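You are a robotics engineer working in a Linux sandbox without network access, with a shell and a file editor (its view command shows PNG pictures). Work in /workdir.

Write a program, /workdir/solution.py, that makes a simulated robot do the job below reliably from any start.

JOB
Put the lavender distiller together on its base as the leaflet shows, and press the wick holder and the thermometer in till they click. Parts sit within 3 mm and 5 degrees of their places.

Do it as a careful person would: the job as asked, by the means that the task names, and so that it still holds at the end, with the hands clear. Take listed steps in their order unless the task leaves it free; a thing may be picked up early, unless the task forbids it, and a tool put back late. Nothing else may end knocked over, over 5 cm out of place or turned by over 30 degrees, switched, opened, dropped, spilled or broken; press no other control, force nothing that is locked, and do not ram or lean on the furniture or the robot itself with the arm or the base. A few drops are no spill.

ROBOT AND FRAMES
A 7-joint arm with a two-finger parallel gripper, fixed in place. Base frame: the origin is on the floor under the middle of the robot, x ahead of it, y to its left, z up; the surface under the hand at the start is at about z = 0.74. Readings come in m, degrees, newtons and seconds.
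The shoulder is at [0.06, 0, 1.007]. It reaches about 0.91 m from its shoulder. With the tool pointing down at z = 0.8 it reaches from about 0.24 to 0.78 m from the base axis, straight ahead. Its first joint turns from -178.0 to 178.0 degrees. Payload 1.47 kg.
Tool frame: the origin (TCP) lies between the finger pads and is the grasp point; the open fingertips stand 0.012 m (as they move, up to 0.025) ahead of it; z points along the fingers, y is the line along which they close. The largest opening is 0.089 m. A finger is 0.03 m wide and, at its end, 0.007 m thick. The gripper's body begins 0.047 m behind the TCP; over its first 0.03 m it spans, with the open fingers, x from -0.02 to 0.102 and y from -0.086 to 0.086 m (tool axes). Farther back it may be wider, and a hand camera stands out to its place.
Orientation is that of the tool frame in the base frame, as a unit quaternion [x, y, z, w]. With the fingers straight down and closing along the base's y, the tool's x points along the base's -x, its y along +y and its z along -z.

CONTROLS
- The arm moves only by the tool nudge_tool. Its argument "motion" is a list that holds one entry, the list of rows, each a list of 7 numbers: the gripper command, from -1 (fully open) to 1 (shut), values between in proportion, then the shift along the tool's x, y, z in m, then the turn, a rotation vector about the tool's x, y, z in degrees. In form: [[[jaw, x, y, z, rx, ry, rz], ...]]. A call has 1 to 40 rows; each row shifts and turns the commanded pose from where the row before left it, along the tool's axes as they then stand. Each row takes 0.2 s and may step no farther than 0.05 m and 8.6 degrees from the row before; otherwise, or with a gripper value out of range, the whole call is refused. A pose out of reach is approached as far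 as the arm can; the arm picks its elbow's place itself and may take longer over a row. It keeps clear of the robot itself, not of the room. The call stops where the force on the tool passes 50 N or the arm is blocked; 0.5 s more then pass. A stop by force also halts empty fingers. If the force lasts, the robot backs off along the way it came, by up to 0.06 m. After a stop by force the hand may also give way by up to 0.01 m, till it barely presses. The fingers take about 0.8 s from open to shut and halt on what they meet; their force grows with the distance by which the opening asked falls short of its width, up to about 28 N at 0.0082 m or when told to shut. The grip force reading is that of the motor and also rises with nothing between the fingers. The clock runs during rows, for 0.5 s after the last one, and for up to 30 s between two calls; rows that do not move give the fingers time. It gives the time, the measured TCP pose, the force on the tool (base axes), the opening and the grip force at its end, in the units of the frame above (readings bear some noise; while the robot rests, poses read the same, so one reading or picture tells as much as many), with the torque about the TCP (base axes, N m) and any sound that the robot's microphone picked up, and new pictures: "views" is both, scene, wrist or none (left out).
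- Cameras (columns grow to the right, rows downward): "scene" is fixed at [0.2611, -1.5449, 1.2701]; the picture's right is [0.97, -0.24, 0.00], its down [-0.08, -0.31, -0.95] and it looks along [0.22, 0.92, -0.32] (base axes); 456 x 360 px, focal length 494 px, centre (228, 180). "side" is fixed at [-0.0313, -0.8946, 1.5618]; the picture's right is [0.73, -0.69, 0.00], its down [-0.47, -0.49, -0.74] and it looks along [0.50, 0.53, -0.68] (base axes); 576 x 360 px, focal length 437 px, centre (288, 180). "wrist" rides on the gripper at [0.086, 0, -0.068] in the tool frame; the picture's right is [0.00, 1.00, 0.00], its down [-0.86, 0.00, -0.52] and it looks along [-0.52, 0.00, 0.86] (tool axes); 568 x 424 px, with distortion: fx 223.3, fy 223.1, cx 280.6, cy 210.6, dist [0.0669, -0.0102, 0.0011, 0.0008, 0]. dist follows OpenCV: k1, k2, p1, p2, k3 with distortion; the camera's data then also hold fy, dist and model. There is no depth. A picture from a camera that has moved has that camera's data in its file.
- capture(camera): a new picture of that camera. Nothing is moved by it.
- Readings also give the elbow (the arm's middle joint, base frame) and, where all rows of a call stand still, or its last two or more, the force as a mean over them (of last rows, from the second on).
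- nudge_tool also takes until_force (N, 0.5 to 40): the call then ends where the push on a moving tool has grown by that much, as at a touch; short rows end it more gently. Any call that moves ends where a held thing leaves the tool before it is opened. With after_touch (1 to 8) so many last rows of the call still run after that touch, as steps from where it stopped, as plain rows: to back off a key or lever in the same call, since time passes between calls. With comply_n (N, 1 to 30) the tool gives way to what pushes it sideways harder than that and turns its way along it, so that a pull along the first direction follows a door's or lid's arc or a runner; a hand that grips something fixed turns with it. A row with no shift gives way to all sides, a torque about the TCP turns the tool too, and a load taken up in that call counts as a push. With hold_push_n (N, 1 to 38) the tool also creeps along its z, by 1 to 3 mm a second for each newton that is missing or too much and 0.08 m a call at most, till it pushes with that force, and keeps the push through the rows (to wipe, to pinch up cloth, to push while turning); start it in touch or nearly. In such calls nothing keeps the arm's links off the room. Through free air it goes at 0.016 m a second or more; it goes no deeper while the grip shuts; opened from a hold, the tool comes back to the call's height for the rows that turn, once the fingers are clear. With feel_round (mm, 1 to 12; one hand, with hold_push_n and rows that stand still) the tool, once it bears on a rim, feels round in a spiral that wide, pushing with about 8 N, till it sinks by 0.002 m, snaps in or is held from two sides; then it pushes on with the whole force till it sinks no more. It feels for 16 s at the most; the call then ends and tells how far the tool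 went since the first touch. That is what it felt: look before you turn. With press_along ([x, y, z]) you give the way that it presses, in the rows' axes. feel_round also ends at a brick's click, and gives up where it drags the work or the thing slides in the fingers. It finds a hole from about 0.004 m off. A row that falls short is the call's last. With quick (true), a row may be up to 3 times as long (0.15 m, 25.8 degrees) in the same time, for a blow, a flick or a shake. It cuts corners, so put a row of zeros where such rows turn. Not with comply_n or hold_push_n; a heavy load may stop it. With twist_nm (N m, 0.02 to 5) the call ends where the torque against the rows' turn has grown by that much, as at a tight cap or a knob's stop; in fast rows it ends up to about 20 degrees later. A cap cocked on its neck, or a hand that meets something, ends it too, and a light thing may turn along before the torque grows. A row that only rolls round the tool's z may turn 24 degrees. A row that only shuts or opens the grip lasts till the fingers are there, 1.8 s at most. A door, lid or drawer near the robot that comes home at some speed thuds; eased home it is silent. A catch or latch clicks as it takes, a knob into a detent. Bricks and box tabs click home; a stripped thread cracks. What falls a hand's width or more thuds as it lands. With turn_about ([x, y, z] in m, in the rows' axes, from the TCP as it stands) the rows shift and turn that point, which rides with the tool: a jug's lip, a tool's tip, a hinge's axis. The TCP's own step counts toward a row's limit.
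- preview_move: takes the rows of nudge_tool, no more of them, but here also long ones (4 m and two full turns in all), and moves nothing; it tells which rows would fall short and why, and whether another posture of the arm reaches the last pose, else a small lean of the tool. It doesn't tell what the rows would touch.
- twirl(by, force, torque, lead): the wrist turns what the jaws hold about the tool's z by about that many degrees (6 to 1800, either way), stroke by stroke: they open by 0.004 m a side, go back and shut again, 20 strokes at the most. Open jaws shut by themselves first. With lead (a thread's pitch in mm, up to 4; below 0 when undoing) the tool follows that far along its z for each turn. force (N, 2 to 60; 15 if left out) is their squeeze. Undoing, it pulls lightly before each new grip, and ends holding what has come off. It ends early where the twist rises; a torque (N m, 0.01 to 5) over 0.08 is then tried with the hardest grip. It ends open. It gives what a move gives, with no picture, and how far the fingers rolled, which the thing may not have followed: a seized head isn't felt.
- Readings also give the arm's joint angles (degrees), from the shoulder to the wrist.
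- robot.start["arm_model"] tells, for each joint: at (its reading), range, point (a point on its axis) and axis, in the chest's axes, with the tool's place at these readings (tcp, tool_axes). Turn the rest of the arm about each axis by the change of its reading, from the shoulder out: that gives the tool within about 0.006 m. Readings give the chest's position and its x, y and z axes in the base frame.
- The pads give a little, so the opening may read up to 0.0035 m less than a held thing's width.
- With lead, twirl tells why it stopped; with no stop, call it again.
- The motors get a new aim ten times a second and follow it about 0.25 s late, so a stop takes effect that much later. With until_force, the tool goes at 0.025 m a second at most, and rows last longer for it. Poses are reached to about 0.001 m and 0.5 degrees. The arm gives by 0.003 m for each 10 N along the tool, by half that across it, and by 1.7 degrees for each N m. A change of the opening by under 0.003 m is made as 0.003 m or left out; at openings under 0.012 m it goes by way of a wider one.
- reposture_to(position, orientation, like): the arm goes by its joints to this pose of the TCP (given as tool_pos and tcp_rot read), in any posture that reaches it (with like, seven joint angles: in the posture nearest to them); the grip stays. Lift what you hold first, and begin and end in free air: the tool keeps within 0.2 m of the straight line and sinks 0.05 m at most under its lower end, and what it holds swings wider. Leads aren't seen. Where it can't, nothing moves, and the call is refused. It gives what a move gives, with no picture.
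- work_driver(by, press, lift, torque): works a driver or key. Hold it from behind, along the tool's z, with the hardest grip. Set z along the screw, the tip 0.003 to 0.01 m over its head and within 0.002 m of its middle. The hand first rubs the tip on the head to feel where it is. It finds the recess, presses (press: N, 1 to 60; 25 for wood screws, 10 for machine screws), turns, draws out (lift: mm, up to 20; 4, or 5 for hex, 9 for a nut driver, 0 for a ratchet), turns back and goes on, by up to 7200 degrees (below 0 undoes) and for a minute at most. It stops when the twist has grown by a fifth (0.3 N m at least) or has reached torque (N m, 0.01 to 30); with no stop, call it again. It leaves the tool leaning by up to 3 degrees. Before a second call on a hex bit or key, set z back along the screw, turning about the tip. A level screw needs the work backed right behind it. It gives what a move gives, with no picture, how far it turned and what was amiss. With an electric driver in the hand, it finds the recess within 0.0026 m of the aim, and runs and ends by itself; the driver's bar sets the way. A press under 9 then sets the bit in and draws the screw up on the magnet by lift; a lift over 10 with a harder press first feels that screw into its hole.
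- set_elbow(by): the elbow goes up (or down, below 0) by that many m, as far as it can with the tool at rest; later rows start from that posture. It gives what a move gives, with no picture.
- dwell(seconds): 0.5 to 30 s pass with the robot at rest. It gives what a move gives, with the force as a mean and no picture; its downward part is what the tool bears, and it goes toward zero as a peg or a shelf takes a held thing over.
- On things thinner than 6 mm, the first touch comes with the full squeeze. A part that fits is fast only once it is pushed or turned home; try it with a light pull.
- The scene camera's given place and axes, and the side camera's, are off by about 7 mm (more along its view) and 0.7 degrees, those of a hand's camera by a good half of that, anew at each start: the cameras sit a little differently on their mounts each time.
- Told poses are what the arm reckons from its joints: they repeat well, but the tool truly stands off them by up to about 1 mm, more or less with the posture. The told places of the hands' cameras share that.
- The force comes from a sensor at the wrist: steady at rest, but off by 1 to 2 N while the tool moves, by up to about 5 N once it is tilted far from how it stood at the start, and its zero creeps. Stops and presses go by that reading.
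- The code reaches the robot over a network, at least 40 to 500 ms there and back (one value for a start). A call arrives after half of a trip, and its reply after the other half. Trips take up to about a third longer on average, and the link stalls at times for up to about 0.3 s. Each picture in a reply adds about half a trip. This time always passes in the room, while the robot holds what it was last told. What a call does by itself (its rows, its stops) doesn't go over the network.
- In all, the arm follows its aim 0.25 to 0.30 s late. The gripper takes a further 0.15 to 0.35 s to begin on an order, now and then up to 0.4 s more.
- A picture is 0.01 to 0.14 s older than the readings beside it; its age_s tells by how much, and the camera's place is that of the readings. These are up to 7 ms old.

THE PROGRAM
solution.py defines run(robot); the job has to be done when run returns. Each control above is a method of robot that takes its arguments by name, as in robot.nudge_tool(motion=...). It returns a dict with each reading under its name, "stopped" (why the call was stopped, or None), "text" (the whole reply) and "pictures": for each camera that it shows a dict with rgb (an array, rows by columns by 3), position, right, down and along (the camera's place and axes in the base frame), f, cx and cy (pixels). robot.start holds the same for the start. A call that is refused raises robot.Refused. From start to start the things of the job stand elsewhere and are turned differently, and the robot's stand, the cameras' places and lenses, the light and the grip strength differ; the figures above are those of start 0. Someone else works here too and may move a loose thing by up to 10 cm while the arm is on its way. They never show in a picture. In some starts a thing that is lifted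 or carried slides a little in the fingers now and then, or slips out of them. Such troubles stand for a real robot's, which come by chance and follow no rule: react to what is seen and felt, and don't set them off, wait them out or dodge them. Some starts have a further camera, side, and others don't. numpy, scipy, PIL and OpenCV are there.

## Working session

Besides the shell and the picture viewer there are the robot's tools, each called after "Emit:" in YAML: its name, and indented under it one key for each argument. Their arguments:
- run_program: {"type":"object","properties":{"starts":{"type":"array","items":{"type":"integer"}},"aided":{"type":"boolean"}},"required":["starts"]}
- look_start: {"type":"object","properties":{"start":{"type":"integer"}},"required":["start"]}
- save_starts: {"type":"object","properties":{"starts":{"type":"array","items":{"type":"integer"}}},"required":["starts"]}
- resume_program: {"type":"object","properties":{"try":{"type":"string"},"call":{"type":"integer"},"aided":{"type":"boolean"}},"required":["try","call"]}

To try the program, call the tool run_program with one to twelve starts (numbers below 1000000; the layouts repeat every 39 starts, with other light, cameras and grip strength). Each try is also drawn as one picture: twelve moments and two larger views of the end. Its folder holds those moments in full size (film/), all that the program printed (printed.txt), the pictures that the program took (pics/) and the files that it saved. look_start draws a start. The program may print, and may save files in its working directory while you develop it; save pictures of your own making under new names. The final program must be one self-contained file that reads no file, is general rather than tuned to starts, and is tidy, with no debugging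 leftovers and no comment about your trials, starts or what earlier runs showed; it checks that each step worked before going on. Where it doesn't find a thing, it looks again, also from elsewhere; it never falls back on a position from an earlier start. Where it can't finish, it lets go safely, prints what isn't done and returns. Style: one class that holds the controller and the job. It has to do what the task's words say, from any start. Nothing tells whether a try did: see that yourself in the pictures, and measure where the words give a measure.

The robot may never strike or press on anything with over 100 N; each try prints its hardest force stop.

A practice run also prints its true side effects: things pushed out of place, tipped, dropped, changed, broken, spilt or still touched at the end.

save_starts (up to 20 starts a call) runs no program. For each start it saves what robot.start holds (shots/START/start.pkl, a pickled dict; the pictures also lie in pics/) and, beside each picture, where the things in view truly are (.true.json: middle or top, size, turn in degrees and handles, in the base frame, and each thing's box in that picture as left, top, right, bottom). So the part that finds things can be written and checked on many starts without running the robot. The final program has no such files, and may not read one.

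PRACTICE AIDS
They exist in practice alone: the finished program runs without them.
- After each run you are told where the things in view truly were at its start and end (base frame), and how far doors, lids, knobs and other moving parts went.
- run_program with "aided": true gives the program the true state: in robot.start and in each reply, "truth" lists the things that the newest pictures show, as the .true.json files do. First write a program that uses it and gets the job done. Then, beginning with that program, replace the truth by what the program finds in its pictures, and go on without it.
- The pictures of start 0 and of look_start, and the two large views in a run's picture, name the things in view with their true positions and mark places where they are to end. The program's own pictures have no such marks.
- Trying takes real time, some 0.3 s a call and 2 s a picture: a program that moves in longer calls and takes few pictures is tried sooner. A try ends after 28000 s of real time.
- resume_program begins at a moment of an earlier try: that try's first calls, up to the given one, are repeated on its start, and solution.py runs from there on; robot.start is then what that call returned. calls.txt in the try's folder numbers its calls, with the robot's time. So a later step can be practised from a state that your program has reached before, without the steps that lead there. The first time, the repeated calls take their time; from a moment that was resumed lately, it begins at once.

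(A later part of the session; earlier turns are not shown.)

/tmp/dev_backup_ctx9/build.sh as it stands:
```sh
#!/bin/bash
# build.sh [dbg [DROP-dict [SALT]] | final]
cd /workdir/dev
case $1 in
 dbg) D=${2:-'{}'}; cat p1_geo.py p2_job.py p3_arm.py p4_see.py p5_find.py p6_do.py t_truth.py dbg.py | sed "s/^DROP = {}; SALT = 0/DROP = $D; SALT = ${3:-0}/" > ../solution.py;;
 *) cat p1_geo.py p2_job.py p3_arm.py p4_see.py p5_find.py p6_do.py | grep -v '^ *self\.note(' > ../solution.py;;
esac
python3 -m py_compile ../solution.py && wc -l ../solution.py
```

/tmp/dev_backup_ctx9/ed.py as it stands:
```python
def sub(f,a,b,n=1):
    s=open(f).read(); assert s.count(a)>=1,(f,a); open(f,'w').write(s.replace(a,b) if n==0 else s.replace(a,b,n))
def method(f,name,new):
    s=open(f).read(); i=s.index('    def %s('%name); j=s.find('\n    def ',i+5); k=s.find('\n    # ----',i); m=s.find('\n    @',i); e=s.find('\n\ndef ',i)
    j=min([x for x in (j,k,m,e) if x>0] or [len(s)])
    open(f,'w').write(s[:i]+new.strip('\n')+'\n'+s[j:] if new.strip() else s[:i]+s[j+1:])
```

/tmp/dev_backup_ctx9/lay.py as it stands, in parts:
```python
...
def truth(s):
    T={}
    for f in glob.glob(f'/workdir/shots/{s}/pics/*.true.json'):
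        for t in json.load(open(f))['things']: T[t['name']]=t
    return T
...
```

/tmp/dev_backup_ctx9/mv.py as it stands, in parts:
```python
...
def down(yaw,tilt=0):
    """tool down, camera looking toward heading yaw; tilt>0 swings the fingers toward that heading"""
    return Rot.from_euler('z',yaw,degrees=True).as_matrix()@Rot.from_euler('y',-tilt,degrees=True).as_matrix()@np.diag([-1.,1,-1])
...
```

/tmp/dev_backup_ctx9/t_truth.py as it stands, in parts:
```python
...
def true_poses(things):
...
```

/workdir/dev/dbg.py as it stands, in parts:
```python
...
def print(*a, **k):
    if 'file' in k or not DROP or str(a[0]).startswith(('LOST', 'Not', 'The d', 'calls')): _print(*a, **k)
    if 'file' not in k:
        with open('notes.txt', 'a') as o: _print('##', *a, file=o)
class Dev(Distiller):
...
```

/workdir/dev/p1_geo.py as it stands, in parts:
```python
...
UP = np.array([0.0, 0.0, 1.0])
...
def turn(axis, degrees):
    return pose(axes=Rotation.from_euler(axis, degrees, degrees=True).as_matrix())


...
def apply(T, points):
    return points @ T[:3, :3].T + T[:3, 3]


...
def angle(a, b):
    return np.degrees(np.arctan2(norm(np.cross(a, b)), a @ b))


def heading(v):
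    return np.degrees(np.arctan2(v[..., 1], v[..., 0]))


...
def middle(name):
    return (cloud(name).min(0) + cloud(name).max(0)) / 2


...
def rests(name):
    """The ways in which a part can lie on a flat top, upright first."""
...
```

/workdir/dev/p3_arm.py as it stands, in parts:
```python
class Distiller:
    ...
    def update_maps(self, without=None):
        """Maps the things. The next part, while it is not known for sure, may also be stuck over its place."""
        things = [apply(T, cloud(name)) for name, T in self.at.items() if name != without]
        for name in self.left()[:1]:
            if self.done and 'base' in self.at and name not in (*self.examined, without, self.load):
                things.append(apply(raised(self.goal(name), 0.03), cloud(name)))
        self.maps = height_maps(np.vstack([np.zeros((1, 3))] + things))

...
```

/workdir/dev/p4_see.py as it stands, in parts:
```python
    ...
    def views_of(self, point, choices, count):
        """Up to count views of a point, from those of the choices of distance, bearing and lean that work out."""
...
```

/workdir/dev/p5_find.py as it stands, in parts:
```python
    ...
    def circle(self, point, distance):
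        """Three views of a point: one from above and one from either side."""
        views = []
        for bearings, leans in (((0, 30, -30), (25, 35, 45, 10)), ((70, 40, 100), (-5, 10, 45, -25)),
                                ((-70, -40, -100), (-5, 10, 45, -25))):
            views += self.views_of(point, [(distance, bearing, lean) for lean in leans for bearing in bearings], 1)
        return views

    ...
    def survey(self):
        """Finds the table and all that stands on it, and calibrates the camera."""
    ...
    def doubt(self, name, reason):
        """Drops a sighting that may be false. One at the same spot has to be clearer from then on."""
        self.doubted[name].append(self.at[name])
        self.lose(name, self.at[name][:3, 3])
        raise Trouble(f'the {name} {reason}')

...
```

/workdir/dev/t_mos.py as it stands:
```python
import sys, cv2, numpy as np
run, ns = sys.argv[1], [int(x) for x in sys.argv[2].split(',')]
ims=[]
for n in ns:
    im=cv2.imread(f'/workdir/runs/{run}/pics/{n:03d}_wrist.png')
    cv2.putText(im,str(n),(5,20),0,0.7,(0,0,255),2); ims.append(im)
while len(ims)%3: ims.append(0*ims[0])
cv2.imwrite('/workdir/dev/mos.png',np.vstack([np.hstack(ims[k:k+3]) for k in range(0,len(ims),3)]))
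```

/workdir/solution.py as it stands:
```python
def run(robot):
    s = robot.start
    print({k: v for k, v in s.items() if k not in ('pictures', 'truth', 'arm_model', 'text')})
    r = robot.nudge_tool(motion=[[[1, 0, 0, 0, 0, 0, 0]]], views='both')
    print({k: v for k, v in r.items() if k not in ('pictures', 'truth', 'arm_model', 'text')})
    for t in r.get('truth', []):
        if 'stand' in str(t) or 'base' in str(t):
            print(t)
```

Emit:
resume_program:
  try: "032_start323"
  call: 233
  aided: true

```text
start 323: the program ran to its end; ended at 548 s after 1 calls; force stops 0; side effects: alembic stand is still touched; picture: runs/033_start323/film.png
truly, at the start (base frame, m): distiller base middle [0.608, 0.331, 0.776], turned -57.0 degrees; spirit burner middle [0.37, 0.419, 0.754], turned -142.0 degrees; oil flask middle [0.508, 0.083, 0.768], turned -73.0 degrees; small funnel middle [0.608, 0.132, 0.755], turned -106.0 degrees; cooler stand middle [0.817, 0.191, 0.791], turned 129.0 degrees; copper pot middle [0.43, 0.524, 0.782], turned -47.0 degrees; sieve plate middle [0.232, 0.399, 0.75], turned -71.0 degrees; copper column middle [0.382, 0.151, 0.776], turned -113.0 degrees; lavender basket middle [0.276, 0.539, 0.768], turned 103.0 degrees; onion helmet middle [0.311, 0.322, 0.775], turned -17.0 degrees; cooling bucket middle [0.88, 0.066, 0.779], turned 120.0 degrees; copper worm middle [0.636, 0.06, 0.797], turned 48.0 degrees; bucket lid middle [0.834, -0.051, 0.751], turned -54.0 degrees; swan neck middle [0.714, -0.085, 0.8], turned -45.0 degrees; wick holder middle [0.696, 0.166, 0.749], turned 49.0 degrees; thermometer middle [0.544, 0.134, 0.776], turned -45.0 degrees
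truly, at the end (base frame, m): distiller base middle [0.608, 0.331, 0.776], turned -57.0 degrees; spirit burner middle [0.567, 0.394, 0.77], turned -154.0 degrees; oil flask middle [0.65, 0.268, 0.784], turned -70.0 degrees; small funnel middle [0.649, 0.268, 0.815], turned -71.0 degrees; cooler stand middle [0.649, 0.268, 0.821], turned 74.0 degrees; copper pot middle [0.567, 0.394, 0.848], turned -74.0 degrees; sieve plate middle [0.232, 0.399, 0.75], turned -71.0 degrees; copper column middle [0.382, 0.151, 0.776], turned -113.0 degrees; lavender basket middle [0.276, 0.539, 0.768], turned 103.0 degrees; onion helmet middle [0.311, 0.322, 0.775], turned -17.0 degrees; cooling bucket middle [0.88, 0.066, 0.779], turned 120.0 degrees; copper worm middle [0.636, 0.06, 0.797], turned 48.0 degrees; bucket lid middle [0.834, -0.051, 0.751], turned -54.0 degrees; swan neck middle [0.714, -0.085, 0.8], turned -45.0 degrees; wick holder middle [0.567, 0.394, 0.789], turned 59.0 degrees; thermometer middle [0.544, 0.134, 0.776], turned -45.0 degrees
{'stopped': None, 'time': 547.0, 'tool_pos': [0.6539, 0.3069, 0.8758], 'tcp_rot': [0.986, -0.093, 0.141, 0.008], 'ft_force': [0.9, -0.3, -2.0], 'moment': [0.11, 0.1, 0.0], 'gripper_width': 0.0166, 'grasp_force': 27.9, 'joint angles': [31.2, 34.8, -1.7, 87.8, -12.7, 45.3, 48.7], 'elbow': [0.2411, 0.1079, 1.2179], "joints allow a turn about the tool's z of": [160.0, -240.0], 'chest position': [0.0001, 0.0001, 1.007], 'chest axes': [[1.0, 0.0, 0.0], [0.0, 1.0, 0.0], [0.0, 0.0, 1.0]]}
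{'stopped': None, 'time': 547.9, 'tool_pos': [0.6541, 0.3071, 0.8766], 'tcp_rot': [0.986, -0.093, 0.141, 0.008], 'ft_force': [0.9, -0.3, -2.0], 'mean force': [0.9, -0.3, -1.99], 'moment': [0.11, 0.12, 0.0], 'gripper_width': 0.0166, 'grasp_force': 27.9, 'joint angles': [31.2, 34.7, -1.7, 87.8, -12.7, 45.3, 48.6], 'elbow': [0.2401, 0.1081, 1.2181], "joints allow a turn about the tool's z of": [160.0, -240.0], 'chest position': [0.0001, 0.0001, 1.007], 'chest axes': [[1.0, 0.0, 0.0], [0.0, 1.0, 0.0], [0.0, 0.0, 1.0]]}
{'name': 'distiller base', 'centre': [0.608, 0.331, 0.776], 'size': [0.29, 0.15, 0.072], 'yaw': -57.0, 'tilt': 0, 'foot_top_z': [0.74, 0.812]}
{'name': 'cooler stand', 'centre': [0.649, 0.268, 0.821], 'size': [0.096, 0.096, 0.102], 'yaw': 74.0, 'tilt': 0, 'foot_top_z': [0.769, 0.872]}
```

```bash
cd /workdir/dev; cp final_v2.py ../solution.py; python3 t_mos.py 032_start323 244,250,253,255,257,343,345,347,349,351,354,356; cat t_replay.py; cat t_ov3.py
```

```text
# t_replay.py RUN : re-runs the survey on the logged replies (same calls assumed)
exec(open('t_log.py').read().split("if __name__")[0])
import resource
class Replay:
    class Refused(Exception): pass
    def __init__(s,st,log): s.start=st; s.log=log; s.n=0
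    def __getattr__(s,name):
        def f(**kw):
            l=s.log[s.n]; s.n+=1; assert l[0]==('capture' if 'views' in kw else name),(s.n,l[0],name)
            if isinstance(l[2],str): raise s.Refused(l[2])
            return l[2]
        return f
def surveyed(run,note=lambda *a:None):
    st,log=pickle.load(open(f'../runs/{run}/log.pkl','rb')); tr={}
    log=log[:70]
    for l in log[:50]:
        if not isinstance(l[2],str): tr.update(true_poses(l[2].get('truth') or [])) if l[0]=='capture' else 0
    D=Distiller(Replay(st,log)); D.note=note; D.survey(); return D,tr
if 't_replay' in sys.argv[0]:
    for run in sys.argv[1:]:
        t=time.process_time(); D,tr=surveyed(run)
        print(run,'cpu %.0f'%(time.process_time()-t),'MB',resource.getrusage(0).ru_maxrss//1024,'missing',[n for n in STEPS if n not in D.at],
              [(n,((apply(D.at[n],middle(n))-apply(tr[n],middle(n)))*1e3).round().tolist()) for n in STEPS if n in D.at and n in tr and norm(apply(D.at[n],middle(n))-apply(tr[n],middle(n)))>.005],flush=True)
exec(open('t_log.py').read().split("if __name__")[0])
# usage: name RUN n1,n2 ; overlays the believed pose from notes.pkl
name,run,ns=sys.argv[1:4]; ims=[]
D,log=opened(run); notes,eye,ground=pickle.load(open(f'../runs/{run}/notes.pkl','rb')); D.eye=eye
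for n in map(int,ns.split(',')):
    v=view_at(D,log,n); m=[x for x in notes if x[0]<=n and x[2]==name][-1]
    T=v.tool@m[3][1] if m[1]=='load' else m[4][name]; D.at={}
    p,_=D.visible_outline(name,T,v); px=project(D.lens,apply(inv(v.told@D.eye)@T,p))
    c=project(D.lens,apply(inv(v.told@D.eye)@T,middle(name))).astype(int); R=int(os.environ.get('R',80)); x0,y0=np.clip(c-R,0,D.lens.size-2*R)
    im=cv2.resize(v.picture['rgb'][y0:y0+2*R,x0:x0+2*R,::-1],(300,300),interpolation=cv2.INTER_CUBIC); im2=im.copy()
    for u in (px-[x0,y0]+.5)*150/R: cv2.circle(im2,tuple(u.astype(int)),1,(0,0,255),-1)
    cv2.putText(im,f'{run[4:]}:{n}',(4,14),0,.5,(0,0,255)); ims.append(np.vstack([im,im2]))
cv2.imwrite('/tmp/o.png',np.hstack(ims))
```

View /workdir/dev/mos.png

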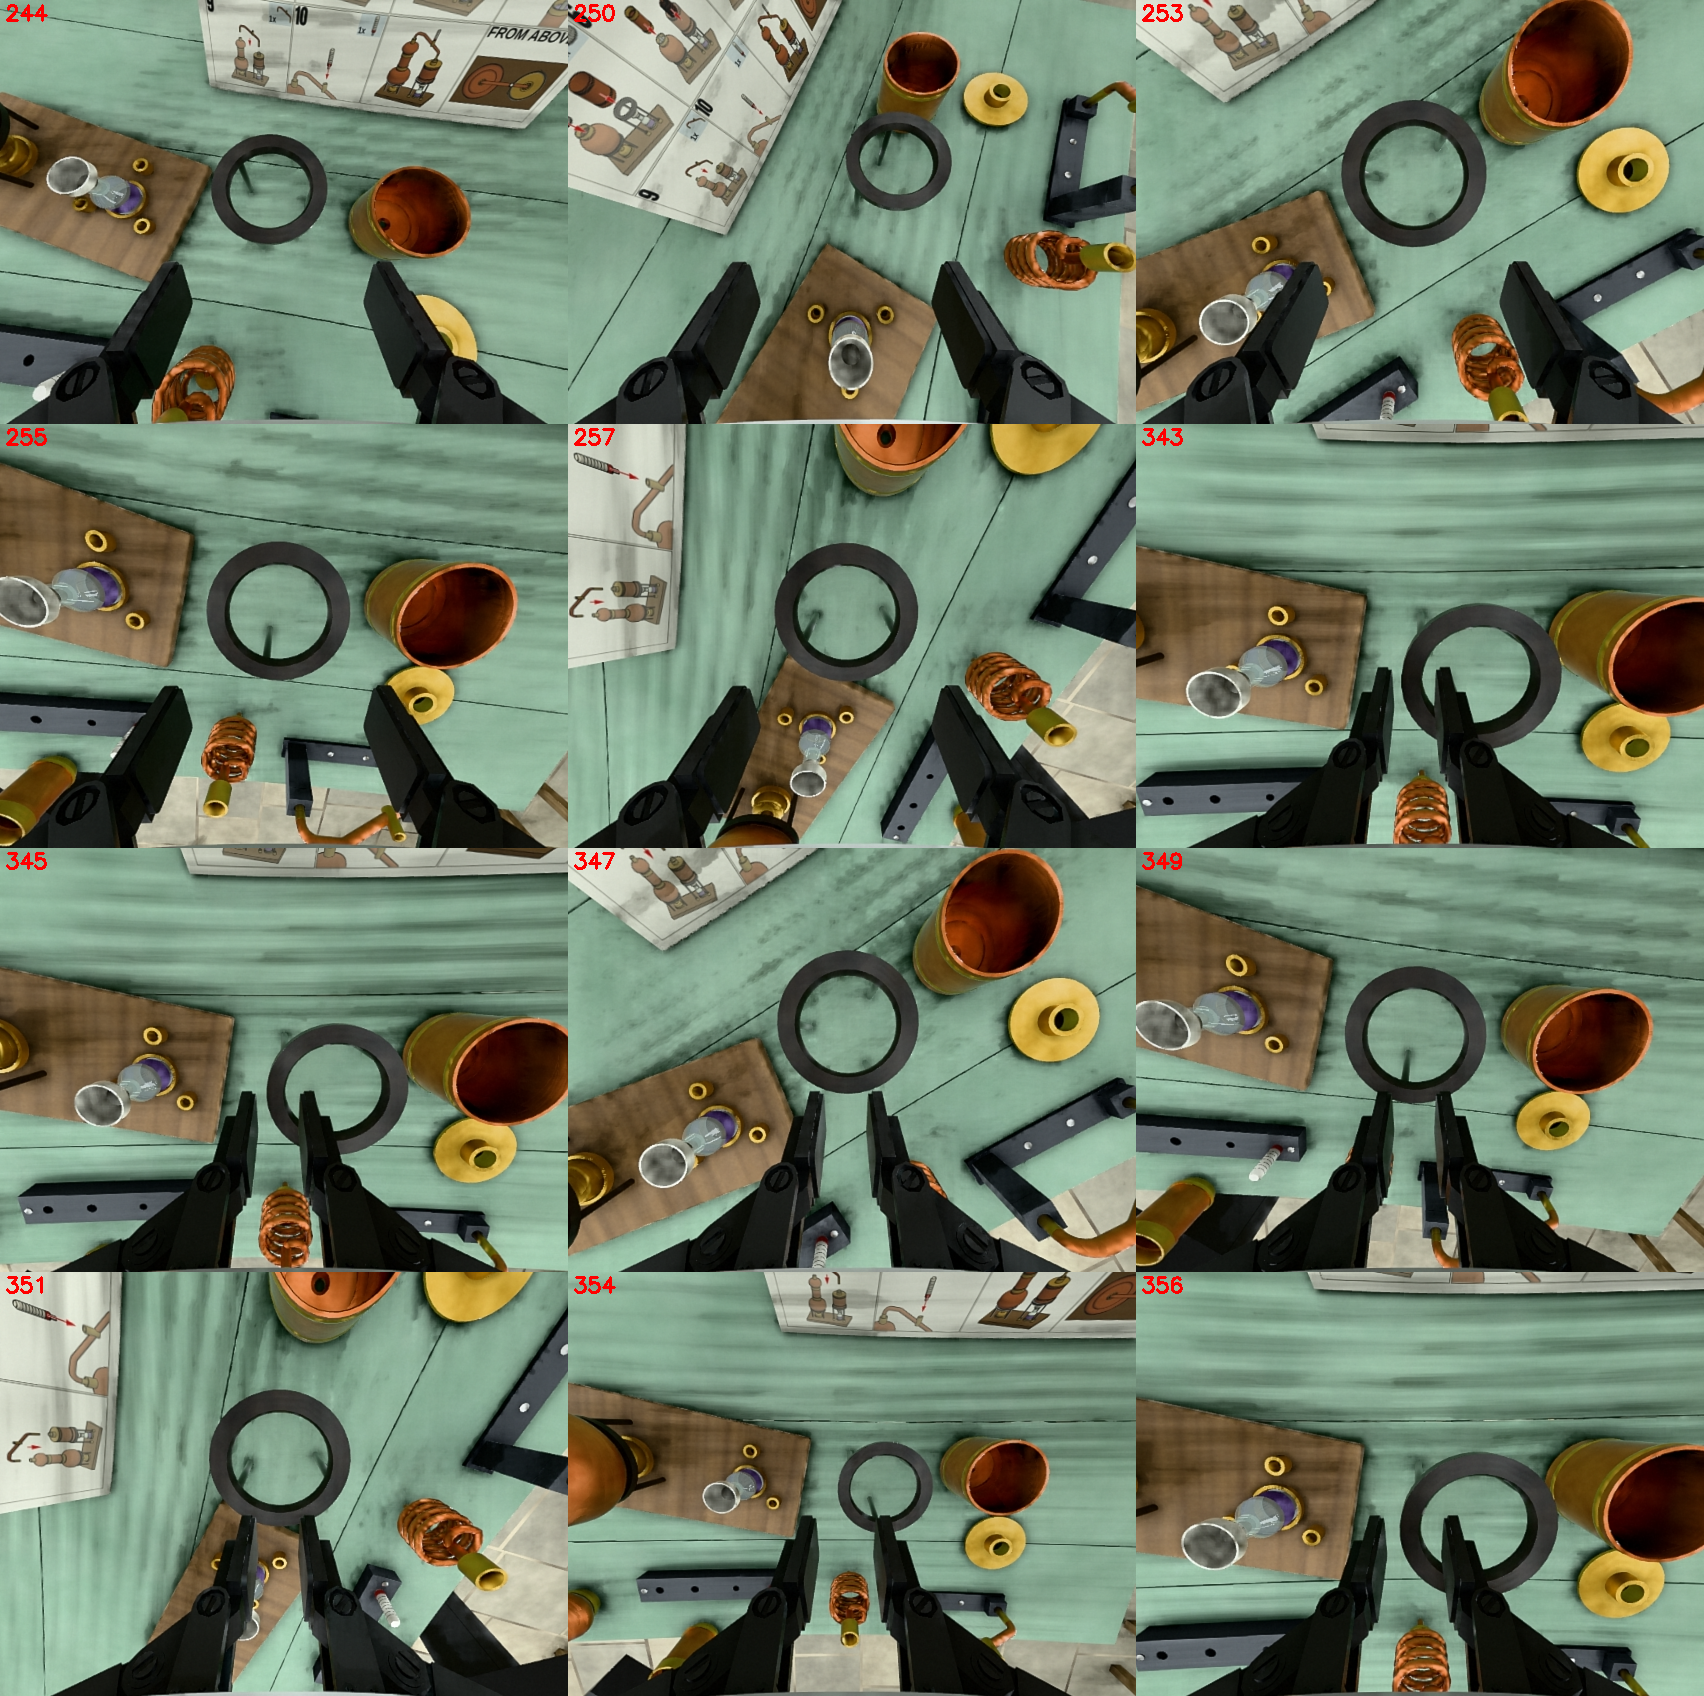

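```bash
cd /workdir/dev; cat dbg.py; cat t_truth.py; cat t_log.py; cat ed.py; grep -n "def examine" -A9 p6_do.py; grep -n "def identify" -A32 p5_find.py
```

```text
# ======================= development wrapper =======================
import pickle, time, os, traceback
np.set_printoptions(precision=1, suppress=True, linewidth=200)
DROP = {}; SALT = 0
class Tap:
    def __init__(s, robot):
        s.r = robot; s.start = robot.start; s.Refused = robot.Refused; s.n = 0; s.log = []; s.truth = {}; s.pics = 0; s.notes = []
        s.see(robot.start)
    def see(s, r):
        for t in r.get('truth') or []: s.truth[t['name']] = t
    def __getattr__(s, name):
        def f(**kw):
            t = time.time()
            try: r = getattr(s.r, name)(**kw)
            except s.Refused as e:
                s.log.append((name, kw, str(e))); raise
            s.n += 1; s.see(r); s.pics += 'views' in kw
            s.log.append(('capture' if 'views' in kw else name, kw, r))
            with open('trace.txt', 'a') as o:
                o.write('%d %s t=%.1f real=%.1f p=%s w=%s F=%s q=%s %s %s\n' % (s.n, name, r.get('time', 0), time.time() - t, r.get('tool_pos'), r.get('gripper_width'), r.get('ft_force'), r.get('joint angles'), kw.get('until_force', ''), (r.get('stopped') or '')[:90] + ' ' + str(r.get('heard', ''))))
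            return r
        return f
def diff(A, B):
    return (B - A)[:3, 3] * 1e3, Rotation.from_matrix(B[:3, :3] @ A[:3, :3].T).as_rotvec(degrees=True)
_print = print
def print(*a, **k):
    if 'file' in k or not DROP or str(a[0]).startswith(('LOST', 'Not', 'The d', 'calls')): _print(*a, **k)
    if 'file' not in k:
        with open('notes.txt', 'a') as o: _print('##', *a, file=o)
class Dev(Distiller):
    drops = ()
    def note(s, what, name, *a):
        s.robot.notes.append((s.robot.n, what, name, a if what in ('load', 'placed') else None, dict(s.at) if what in ('load','plan','placed') else None))
        tr = true_poses(s.robot.truth.values()).get(name); out = [s.robot.n, what, name]
        if what == 'refine':
            out += ['moved', *diff(a[0], a[1]), 'q %.2f e %.1f' % (a[2], a[3])]
            if tr is not None: out += ['vs truth', (apply(a[1], middle(name)) - apply(tr, middle(name))) * 1e3]
        elif what == 'load':
            out += ['moved', diff(a[0], a[1])[0], 'q %.2f' % a[2], 'alt', *diff(a[0], a[3]), 'q %.2f' % a[4], 'SLID' if a[4] > a[2] + (.03 if name in ('stand','bucket','swan neck') else .12) else '']
            if tr is not None: out += ['vs truth', (apply(s.tool @ a[1], middle(name)) - apply(tr, middle(name))) * 1e3 @ s.tool[:3, :3], 'tilt %.1f/%.1f' % (angle((s.tool @ a[1])[:3, 2], UP), angle(tr[:3, 2], UP))]
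        elif what == 'inspect': out += ['e %.1f q %.2f' % (a[0], a[1][1]), (a[1][0] - s.at[name])[:3, 3] * 1e3, a[2]]
        elif what == 'place': out += ['q %.2f e %.1f' % a[1:3], *diff(a[3], a[0])]
        elif what == 'swung': out += [*diff(a[0], a[1]), 'q %.2f -> %.2f' % a[2:4]]
        elif what == 'width': out += ['%.1f of %.1f' % (a[0] * 1e3, a[1] * 1e3)]
        elif what == 'sink': out += [a[0] * 1e3, a[1], a[2]]
        elif what == 'press': out += [a[0], a[1] * 1e3, a[2], 'z %.4f' % a[3], a[4], 'true z', [t['foot_top_z'] for t in s.robot.truth.values() if t['name'] in ('wick holder', 'thermometer')]]
        elif what == 'guess' or what == 'found' and s.robot.n < 30: return
        elif what == 'found':
            out += ['%.0f e %.1f q %.2f' % a[1:4]]
            out += ['at', a[0][:2, 3] * 1e3, 'tilt %d' % angle(a[0][:3, 2], UP)]
            if tr is not None: out += ['vs truth', (apply(a[0], middle(name)) - apply(tr, middle(name))) * 1e3, 'tilt %d' % angle(tr[:3, 2], UP)]
        elif what == 'identify':
            f = sorted(a[0], key=lambda f: -f[0]); other = [g for g in f if angle(g[1][:3, 2], f[0][1][:3, 2]) > 20][:2]
            out += ['%.2f tilt %d off %d;' % (g[0], angle(g[1][:3, 2], UP), angle(g[1][:3, 2], tr[:3, 2]) if tr is not None else -1) for g in f[:1] + other]
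        elif what == 'placed':
            out += ['free', (apply(a[1], middle(name)) - apply(a[0], middle(name))) * 1e3, 'tilt %.1f q %.2f' % (angle(a[1][:3, 2], UP), a[2])]
            if tr is not None: out += ['true', (inv(s.at['base']) @ tr)[:3, 3] * 1e3, 'tilt', angle(tr[:3, 2], UP).round(), 'seen', (inv(s.at['base']) @ s.at[name])[:3, 3] * 1e3]
        elif what == 'plan':
            m = a[0]; out += [m.final, 'cost %.1f lean %d' % (m.grasp.cost, angle(m.perch[:3, 2], -UP)), m.posture.round()]
        else: out += list(a)
        with open('notes.txt', 'a') as o: print(*out, file=o)
    tries = None; count = None; table_mode = False; picked = False
    def advance(s, name):
        if s.tries is None:
            s.tries = dict.fromkeys(STEPS, 0); s.rng = np.random.default_rng(int(abs(s.robot.start['tool_pos'][0]) * 1e4) + SALT)
            s.drops = {n for n in STEPS if s.rng.random() < DROP.get(n, DROP.get('*', 0))}
        try: Distiller.advance(s, name)
        except Trouble as e:
            s.tries[name] += 1
            if s.tries[name] > 5: raise Lost('DBG ABORT ' + str(e))
            raise
        if s.robot.n > 1800: raise Lost('DBG ABORT calls')
    def assemble(s):
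        try: Distiller.assemble(s)
        except Lost as e:
            if not DROP or 'calls' in str(e): raise
            print('LOST', e, '-> table mode'); s.table_mode = True
            for name in s.left()[1:]:
                s.picked = False
                for k in range(8):
                    try:
                        if not s.picked: s.advance(name)
                    except Trouble as t: print(t)
                    except Lost as t: print('LOST', t); break
        except Trouble: raise
        except Exception: traceback.print_exc(); raise
    def install(s, name):
        if not s.table_mode: return Distiller.install(s, name)
        if name in s.drops: s.fall()
        s.picked = True; print('table ok', name); s.set_down(s.origin[None])
    def lower(s, target, entry):
        if s.load in s.drops: s.fall()
        return Distiller.lower(s, target, entry)
    def call(s, control, **kw):
        ok = Distiller.call(s, control, **kw)
        if s.load and s.load in s.drops and control == 'reposture_to':
            s.aim = pose(kw['position'], Rotation.from_quat(kw['orientation']).as_matrix())
            if s.rng.random() < .5: s.fall(s.rng.choice([.02, .035]))
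        elif s.load and s.load in s.drops and 'views' in kw and s.rng.random() < .15: s.fall()
        return ok
    def fall(s, speed=0):
        name = s.load; s.drops.discard(name)
        d = polar(-speed, heading(s.aim[:3, 3]) + s.rng.choice([-70, 70])); loc = d @ s.aim[:3, :3]
        jaw = 1 - 2 * min(s.grasp.width + .02, OPEN) / OPEN
        h = apply(s.tool @ s.held, cloud(name))[:, 2].min() - TABLE
        s.robot.nudge_tool(motion=[[[jaw, *map(float, loc), 0, 0, 0]] * 3 + [[jaw, 0, 0, 0, 0, 0, 0]] * 4 + [[1, 0, 0, 0, 0, 0, 0]] * 7]); s.aim = shifted(s.aim, 3 * d)
        print('DROP', name, 'n', s.robot.n, 'h %.0f' % (h * 1e3), 'speed', speed, 'at', s.aim[:2, 3] * 1e3, 'base dist %.0f' % (norm((s.aim - s.at['base'])[:2, 3]) * 1e3))
        Distiller.call(s, 'dwell', seconds=.5)
        print('DROP FAILED', name)
def run(robot):
    tap = Tap(robot); D = Dev(tap); t = time.time()
    try: D.run()
    except Exception: traceback.print_exc()
    print('calls', tap.n, 'pics', tap.pics, 'real %.0f' % (time.time() - t), 'cpu %.0f' % time.process_time(), 'sim', D.state['time'], 'eye', *diff(np.eye(4), D.eye))
    pickle.dump((robot.start, tap.log), open('log.pkl', 'wb')); pickle.dump(([n for n in tap.notes if n[4] is not None], D.eye, D.ground), open('notes.pkl', 'wb'))
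import numpy as np
NAMES={'distiller base':'base','spirit burner':'burner','oil flask':'flask','small funnel':'funnel','cooler stand':'stand','copper pot':'pot','sieve plate':'sieve','copper column':'column','lavender basket':'basket','onion helmet':'helmet','cooling bucket':'bucket','copper worm':'worm','bucket lid':'lid','swan neck':'swan neck','wick holder':'wick holder','thermometer':'thermometer'}
def true_poses(things):
    out={}
    for t in things:
        if t['name'] not in NAMES: continue
        n=NAMES[t['name']]; yaw=t['yaw']; tilt=t['tilt']
        if tilt>20 and n=='wick holder': yaw+=180
        T=turn('z',yaw)@turn('y',tilt)
        mid=np.array([0,0,middle(n)[2]]) if n!='swan neck' else np.array([0,0,.054])
        T[:3,3]=np.array(t['centre'])-T[:3,:3]@mid
        if tilt==0 and abs(t['foot_top_z'][0]-T[2,3])<.002: T[2,3]=t['foot_top_z'][0]
        out[n]=T
    return out
def with_fixtures(out):
    if 'thermometer' in out: out['rack']=raised(out['thermometer'],-.010)@pose((-.0828,0,0))
    if 'swan neck' in out: out['cradle']=raised(out['swan neck'],-.006)
    return out
exec(open('t_sets.py').read())
np.set_printoptions(precision=1,suppress=True,linewidth=200)
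def logs(run):
    st,log=pickle.load(open(f'../runs/{run}/log.pkl','rb')); return st,[l for l in log if not isinstance(l[2],str)]
def view_at(D,log,n):
    for l in log[:n]:
        D.state.update({k:v for k,v in l[2].items() if k!='pictures'})
    D.robot.pic=log[n-1][2]['pictures']['wrist']; v=D.look(); v.truth=true_poses(log[n-1][2].get('truth') or []); return v
def opened(run):
    st,log=logs(run); r=Fake(); r.start=st; D=Distiller(r); D.note=lambda *a:None
    import re
    m=re.search(r'eye \[(.*?)\] \[(.*?)\]',open(f'../runs/{run}/printed.txt').read())
    D.eye=pose(np.array(m[1].split(),float)*MM,Rotation.from_rotvec(np.array(m[2].split(),float),degrees=True).as_matrix())
    if any('camera' in l[1] for l in log):
        P=[];R=[];s={}
        for l in log:
            s.update({k:v for k,v in l[2].items() if k!='pictures'})
            if l[0]=='capture': P.append(np.array(l[2]['pictures']['wrist']['position'])-s['tool_pos']); R.append(Rotation.from_quat(s['tcp_rot']).as_matrix())
        A=np.concatenate([R,np.tile(np.eye(3),(len(R),1,1))],2).reshape(-1,6); D.mount[:3,3]=np.linalg.lstsq(A,np.ravel(P),rcond=None)[0][:3]
    for n in [n for n in range(1,40) if log[n-1][0]=='capture'][:10]: view_at(D,log,n)
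    return D,log
if __name__=='__main__' and 't_log' in sys.argv[0]:
    ims=[]; cache={}
    for a in sys.argv[1:]:
        run,ns=a.split(':'); log=logs(run)[1]
        for n in map(int,ns.split(',')):
            im=log[n-1][2]['pictures']['wrist']['rgb'][110:370,150:410,::-1]; im=cv2.resize(im,(400,400),interpolation=cv2.INTER_CUBIC); cv2.putText(im,f'{run[4:]}:{n}',(4,14),0,.5,(0,0,255)); ims.append(im)
    ims+=[ims[0]*0]*(-len(ims)%4)
    cv2.imwrite('/tmp/o.png',np.vstack([np.hstack(ims[i:i+4]) for i in range(0,len(ims),4)]))
def sub(f,a,b,n=1):
    s=open(f).read(); assert s.count(a)>=1,(f,a); open(f,'w').write(s.replace(a,b) if n==0 else s.replace(a,b,n))
def method(f,name,new):
    s=open(f).read(); i=s.index('    def %s('%name); j=s.find('\n    def ',i+5); k=s.find('\n    # ----',i); m=s.find('\n    @',i); e=s.find('\n\ndef ',i)
    j=min([x for x in (j,k,m,e) if x>0] or [len(s)])
    open(f,'w').write(s[:i]+new.strip('\n')+'\n'+s[j:] if new.strip() else s[:i]+s[j+1:])
248:    def examine(self, name):
249-        """Looks at a part from three sides, to learn how it rests."""
250-        self.update_maps()
251-        if not self.identify(name, self.circle(apply(self.at[name], middle(name)), 0.2)):
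252-            self.doubt(name, 'is not where it seemed to be')
253-        self.examined.add(name)
254-
255-    def inspect(self):
256-        """Looks the distiller over. A part that is not in its place is sought on the table, to be mounted anew."""
257-        self.shaken = False
141:    def identify(self, name, views):
142-        """Settles how a part rests, by trying every way. Tells whether it is there at all."""
143-        T, bulk = self.at[name], cloud(name).mean(0)
144-        for view in views:
145-            view.telling &= self.on_table(view)
146-            view.usable &= ~(grown(view.span, 2) & grown(~view.span, 2))
147-            for other in set(STEPS) & set(self.at) - {name}:
148-                self.explain(view, other, self.at[other])
149-
150-        def judged(start):
151-            fitted, quality = self.settle(name, start, views, 3)
152-            likely = (start is T) + (name in TINY and abs(fitted[2, 2]) < 0.2)
153-            return quality + 0.1 * self.evidence(name, fitted, views)[1] + 0.04 * likely, fitted, quality
154-
155-        foot = pose([*apply(T, bulk)[:2], apply(T, cloud(name))[:, 2].min()]) @ turn('z', heading(T[:3, 2]))
156-        others = [foot @ turn('z', a) @ shifted(rest, apply(rest, bulk) * [-1, -1, 0])
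157-                  for rest in rests(name) if name not in SYMMETRY
158-                  for a in range(0, 360, 360 if abs(rest[2, 2]) > 0.99 else 24 if name in SMALL else 180)]
159-        starts = [T @ turn('z', a) for a in (-30, -15, 15, 30) if name == 'stand' and abs(T[2, 2]) < 0.9]
160-        starts += [self.centred(name, other, views, (0.006, 0.003)) for other in others]
161-        if name in TINY:
162-            starts += others + [shifted(others[0], polar(r, a)) for r in (0.004, 0.008) for a in range(0, 360, 60)]
163-        fits = sorted(map(judged, [T, *starts]), key=lambda f: -f[0])
164-        for _, fitted, _ in fits[:4] if name in TINY else ():
165-            fits += [judged(shifted(fitted, polar(0.004, a))) for a in range(0, 360, 60)]
166-        self.note('identify', name, fits)
167-        self.at[name] = self.loosened(name, *max(fits, key=lambda f: f[0])[1:], views)[0]
168-        return self.refine(name, views, 1.5)
169-
170-    def sweep(self, distance, offset):
171-        """Views of the whole table, from two rings around the robot."""
172-        views, margin = [], clearance(self.ground)
173-        for radius, lean, bearings in ((0.42, 12, range(-120, 91, 30)), (0.70, 35, range(100, -141, -30))):
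```

```bash
cd /workdir/dev; mkdir -p old12; cp p?_*.py old12/; cat > /tmp/e.py <<'EOF'
exec(open('ed.py').read())
method('p6_do.py','examine','''
    def examine(self, name):
        """Looks at a part from three sides, to learn how it rests. The stand's legs show only from low down."""
        self.update_maps()
        point = apply(self.at[name], middle(name))
        views = self.circle(point, 0.2)
        for bearings in ((-30, -60, 0, -100), (30, 60, 10, 100)) if name == 'stand' else ():
            views += self.views_of(point, product([0.22], bearings, (-18, 62)), 1)
        if not self.identify(name, views):
            self.doubt(name, 'is not where it seemed to be')
        self.examined.add(name)
''')
sub('p5_find.py',"starts = [T @ turn('z', a) for a in (-30, -15, 15, 30) if name == 'stand' and abs(T[2, 2]) < 0.9]",
 "rolls = range(8, 120, 8) if abs(T[2, 2]) > 0.9 else (-30, -15, 15, 30)\n        starts = [T @ turn('z', a) for a in rolls if name == 'stand']")
EOF
python3 /tmp/e.py; ./build.sh dbg; cat >> ../solution.py <<'EOF'

def _assemble(s):
    s.survey()
    def err():
        tr = true_poses(s.robot.truth.values())['stand']
        return round((heading(s.at['stand'][:3, 0]) - heading(tr[:3, 0]) + 60) % 120 - 60, 1)
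    print('r %.2f survey yaw error' % norm(s.at['stand'][:2, 3] - [0.06, 0]), err())
    T0 = s.at['stand']; ident = s.identify
    def identify(name, views):
        print('views', len(views), [round(angle(v.told[:3, 3] - apply(T0, middle('stand')), UP)) for v in views])
        for vs in (views[:3], views):
            out = []
            for a in (0, 5, 11, -11, 25, 50):
                s.at['stand'] = T0 @ turn('z', a); ok = ident(name, vs); out.append(err() if ok else None)
            print(out)
        return True
    s.identify = identify
    s.examine('stand')
Dev.assemble = _assemble
EOF
```

```text
2066 ../solution.py
```

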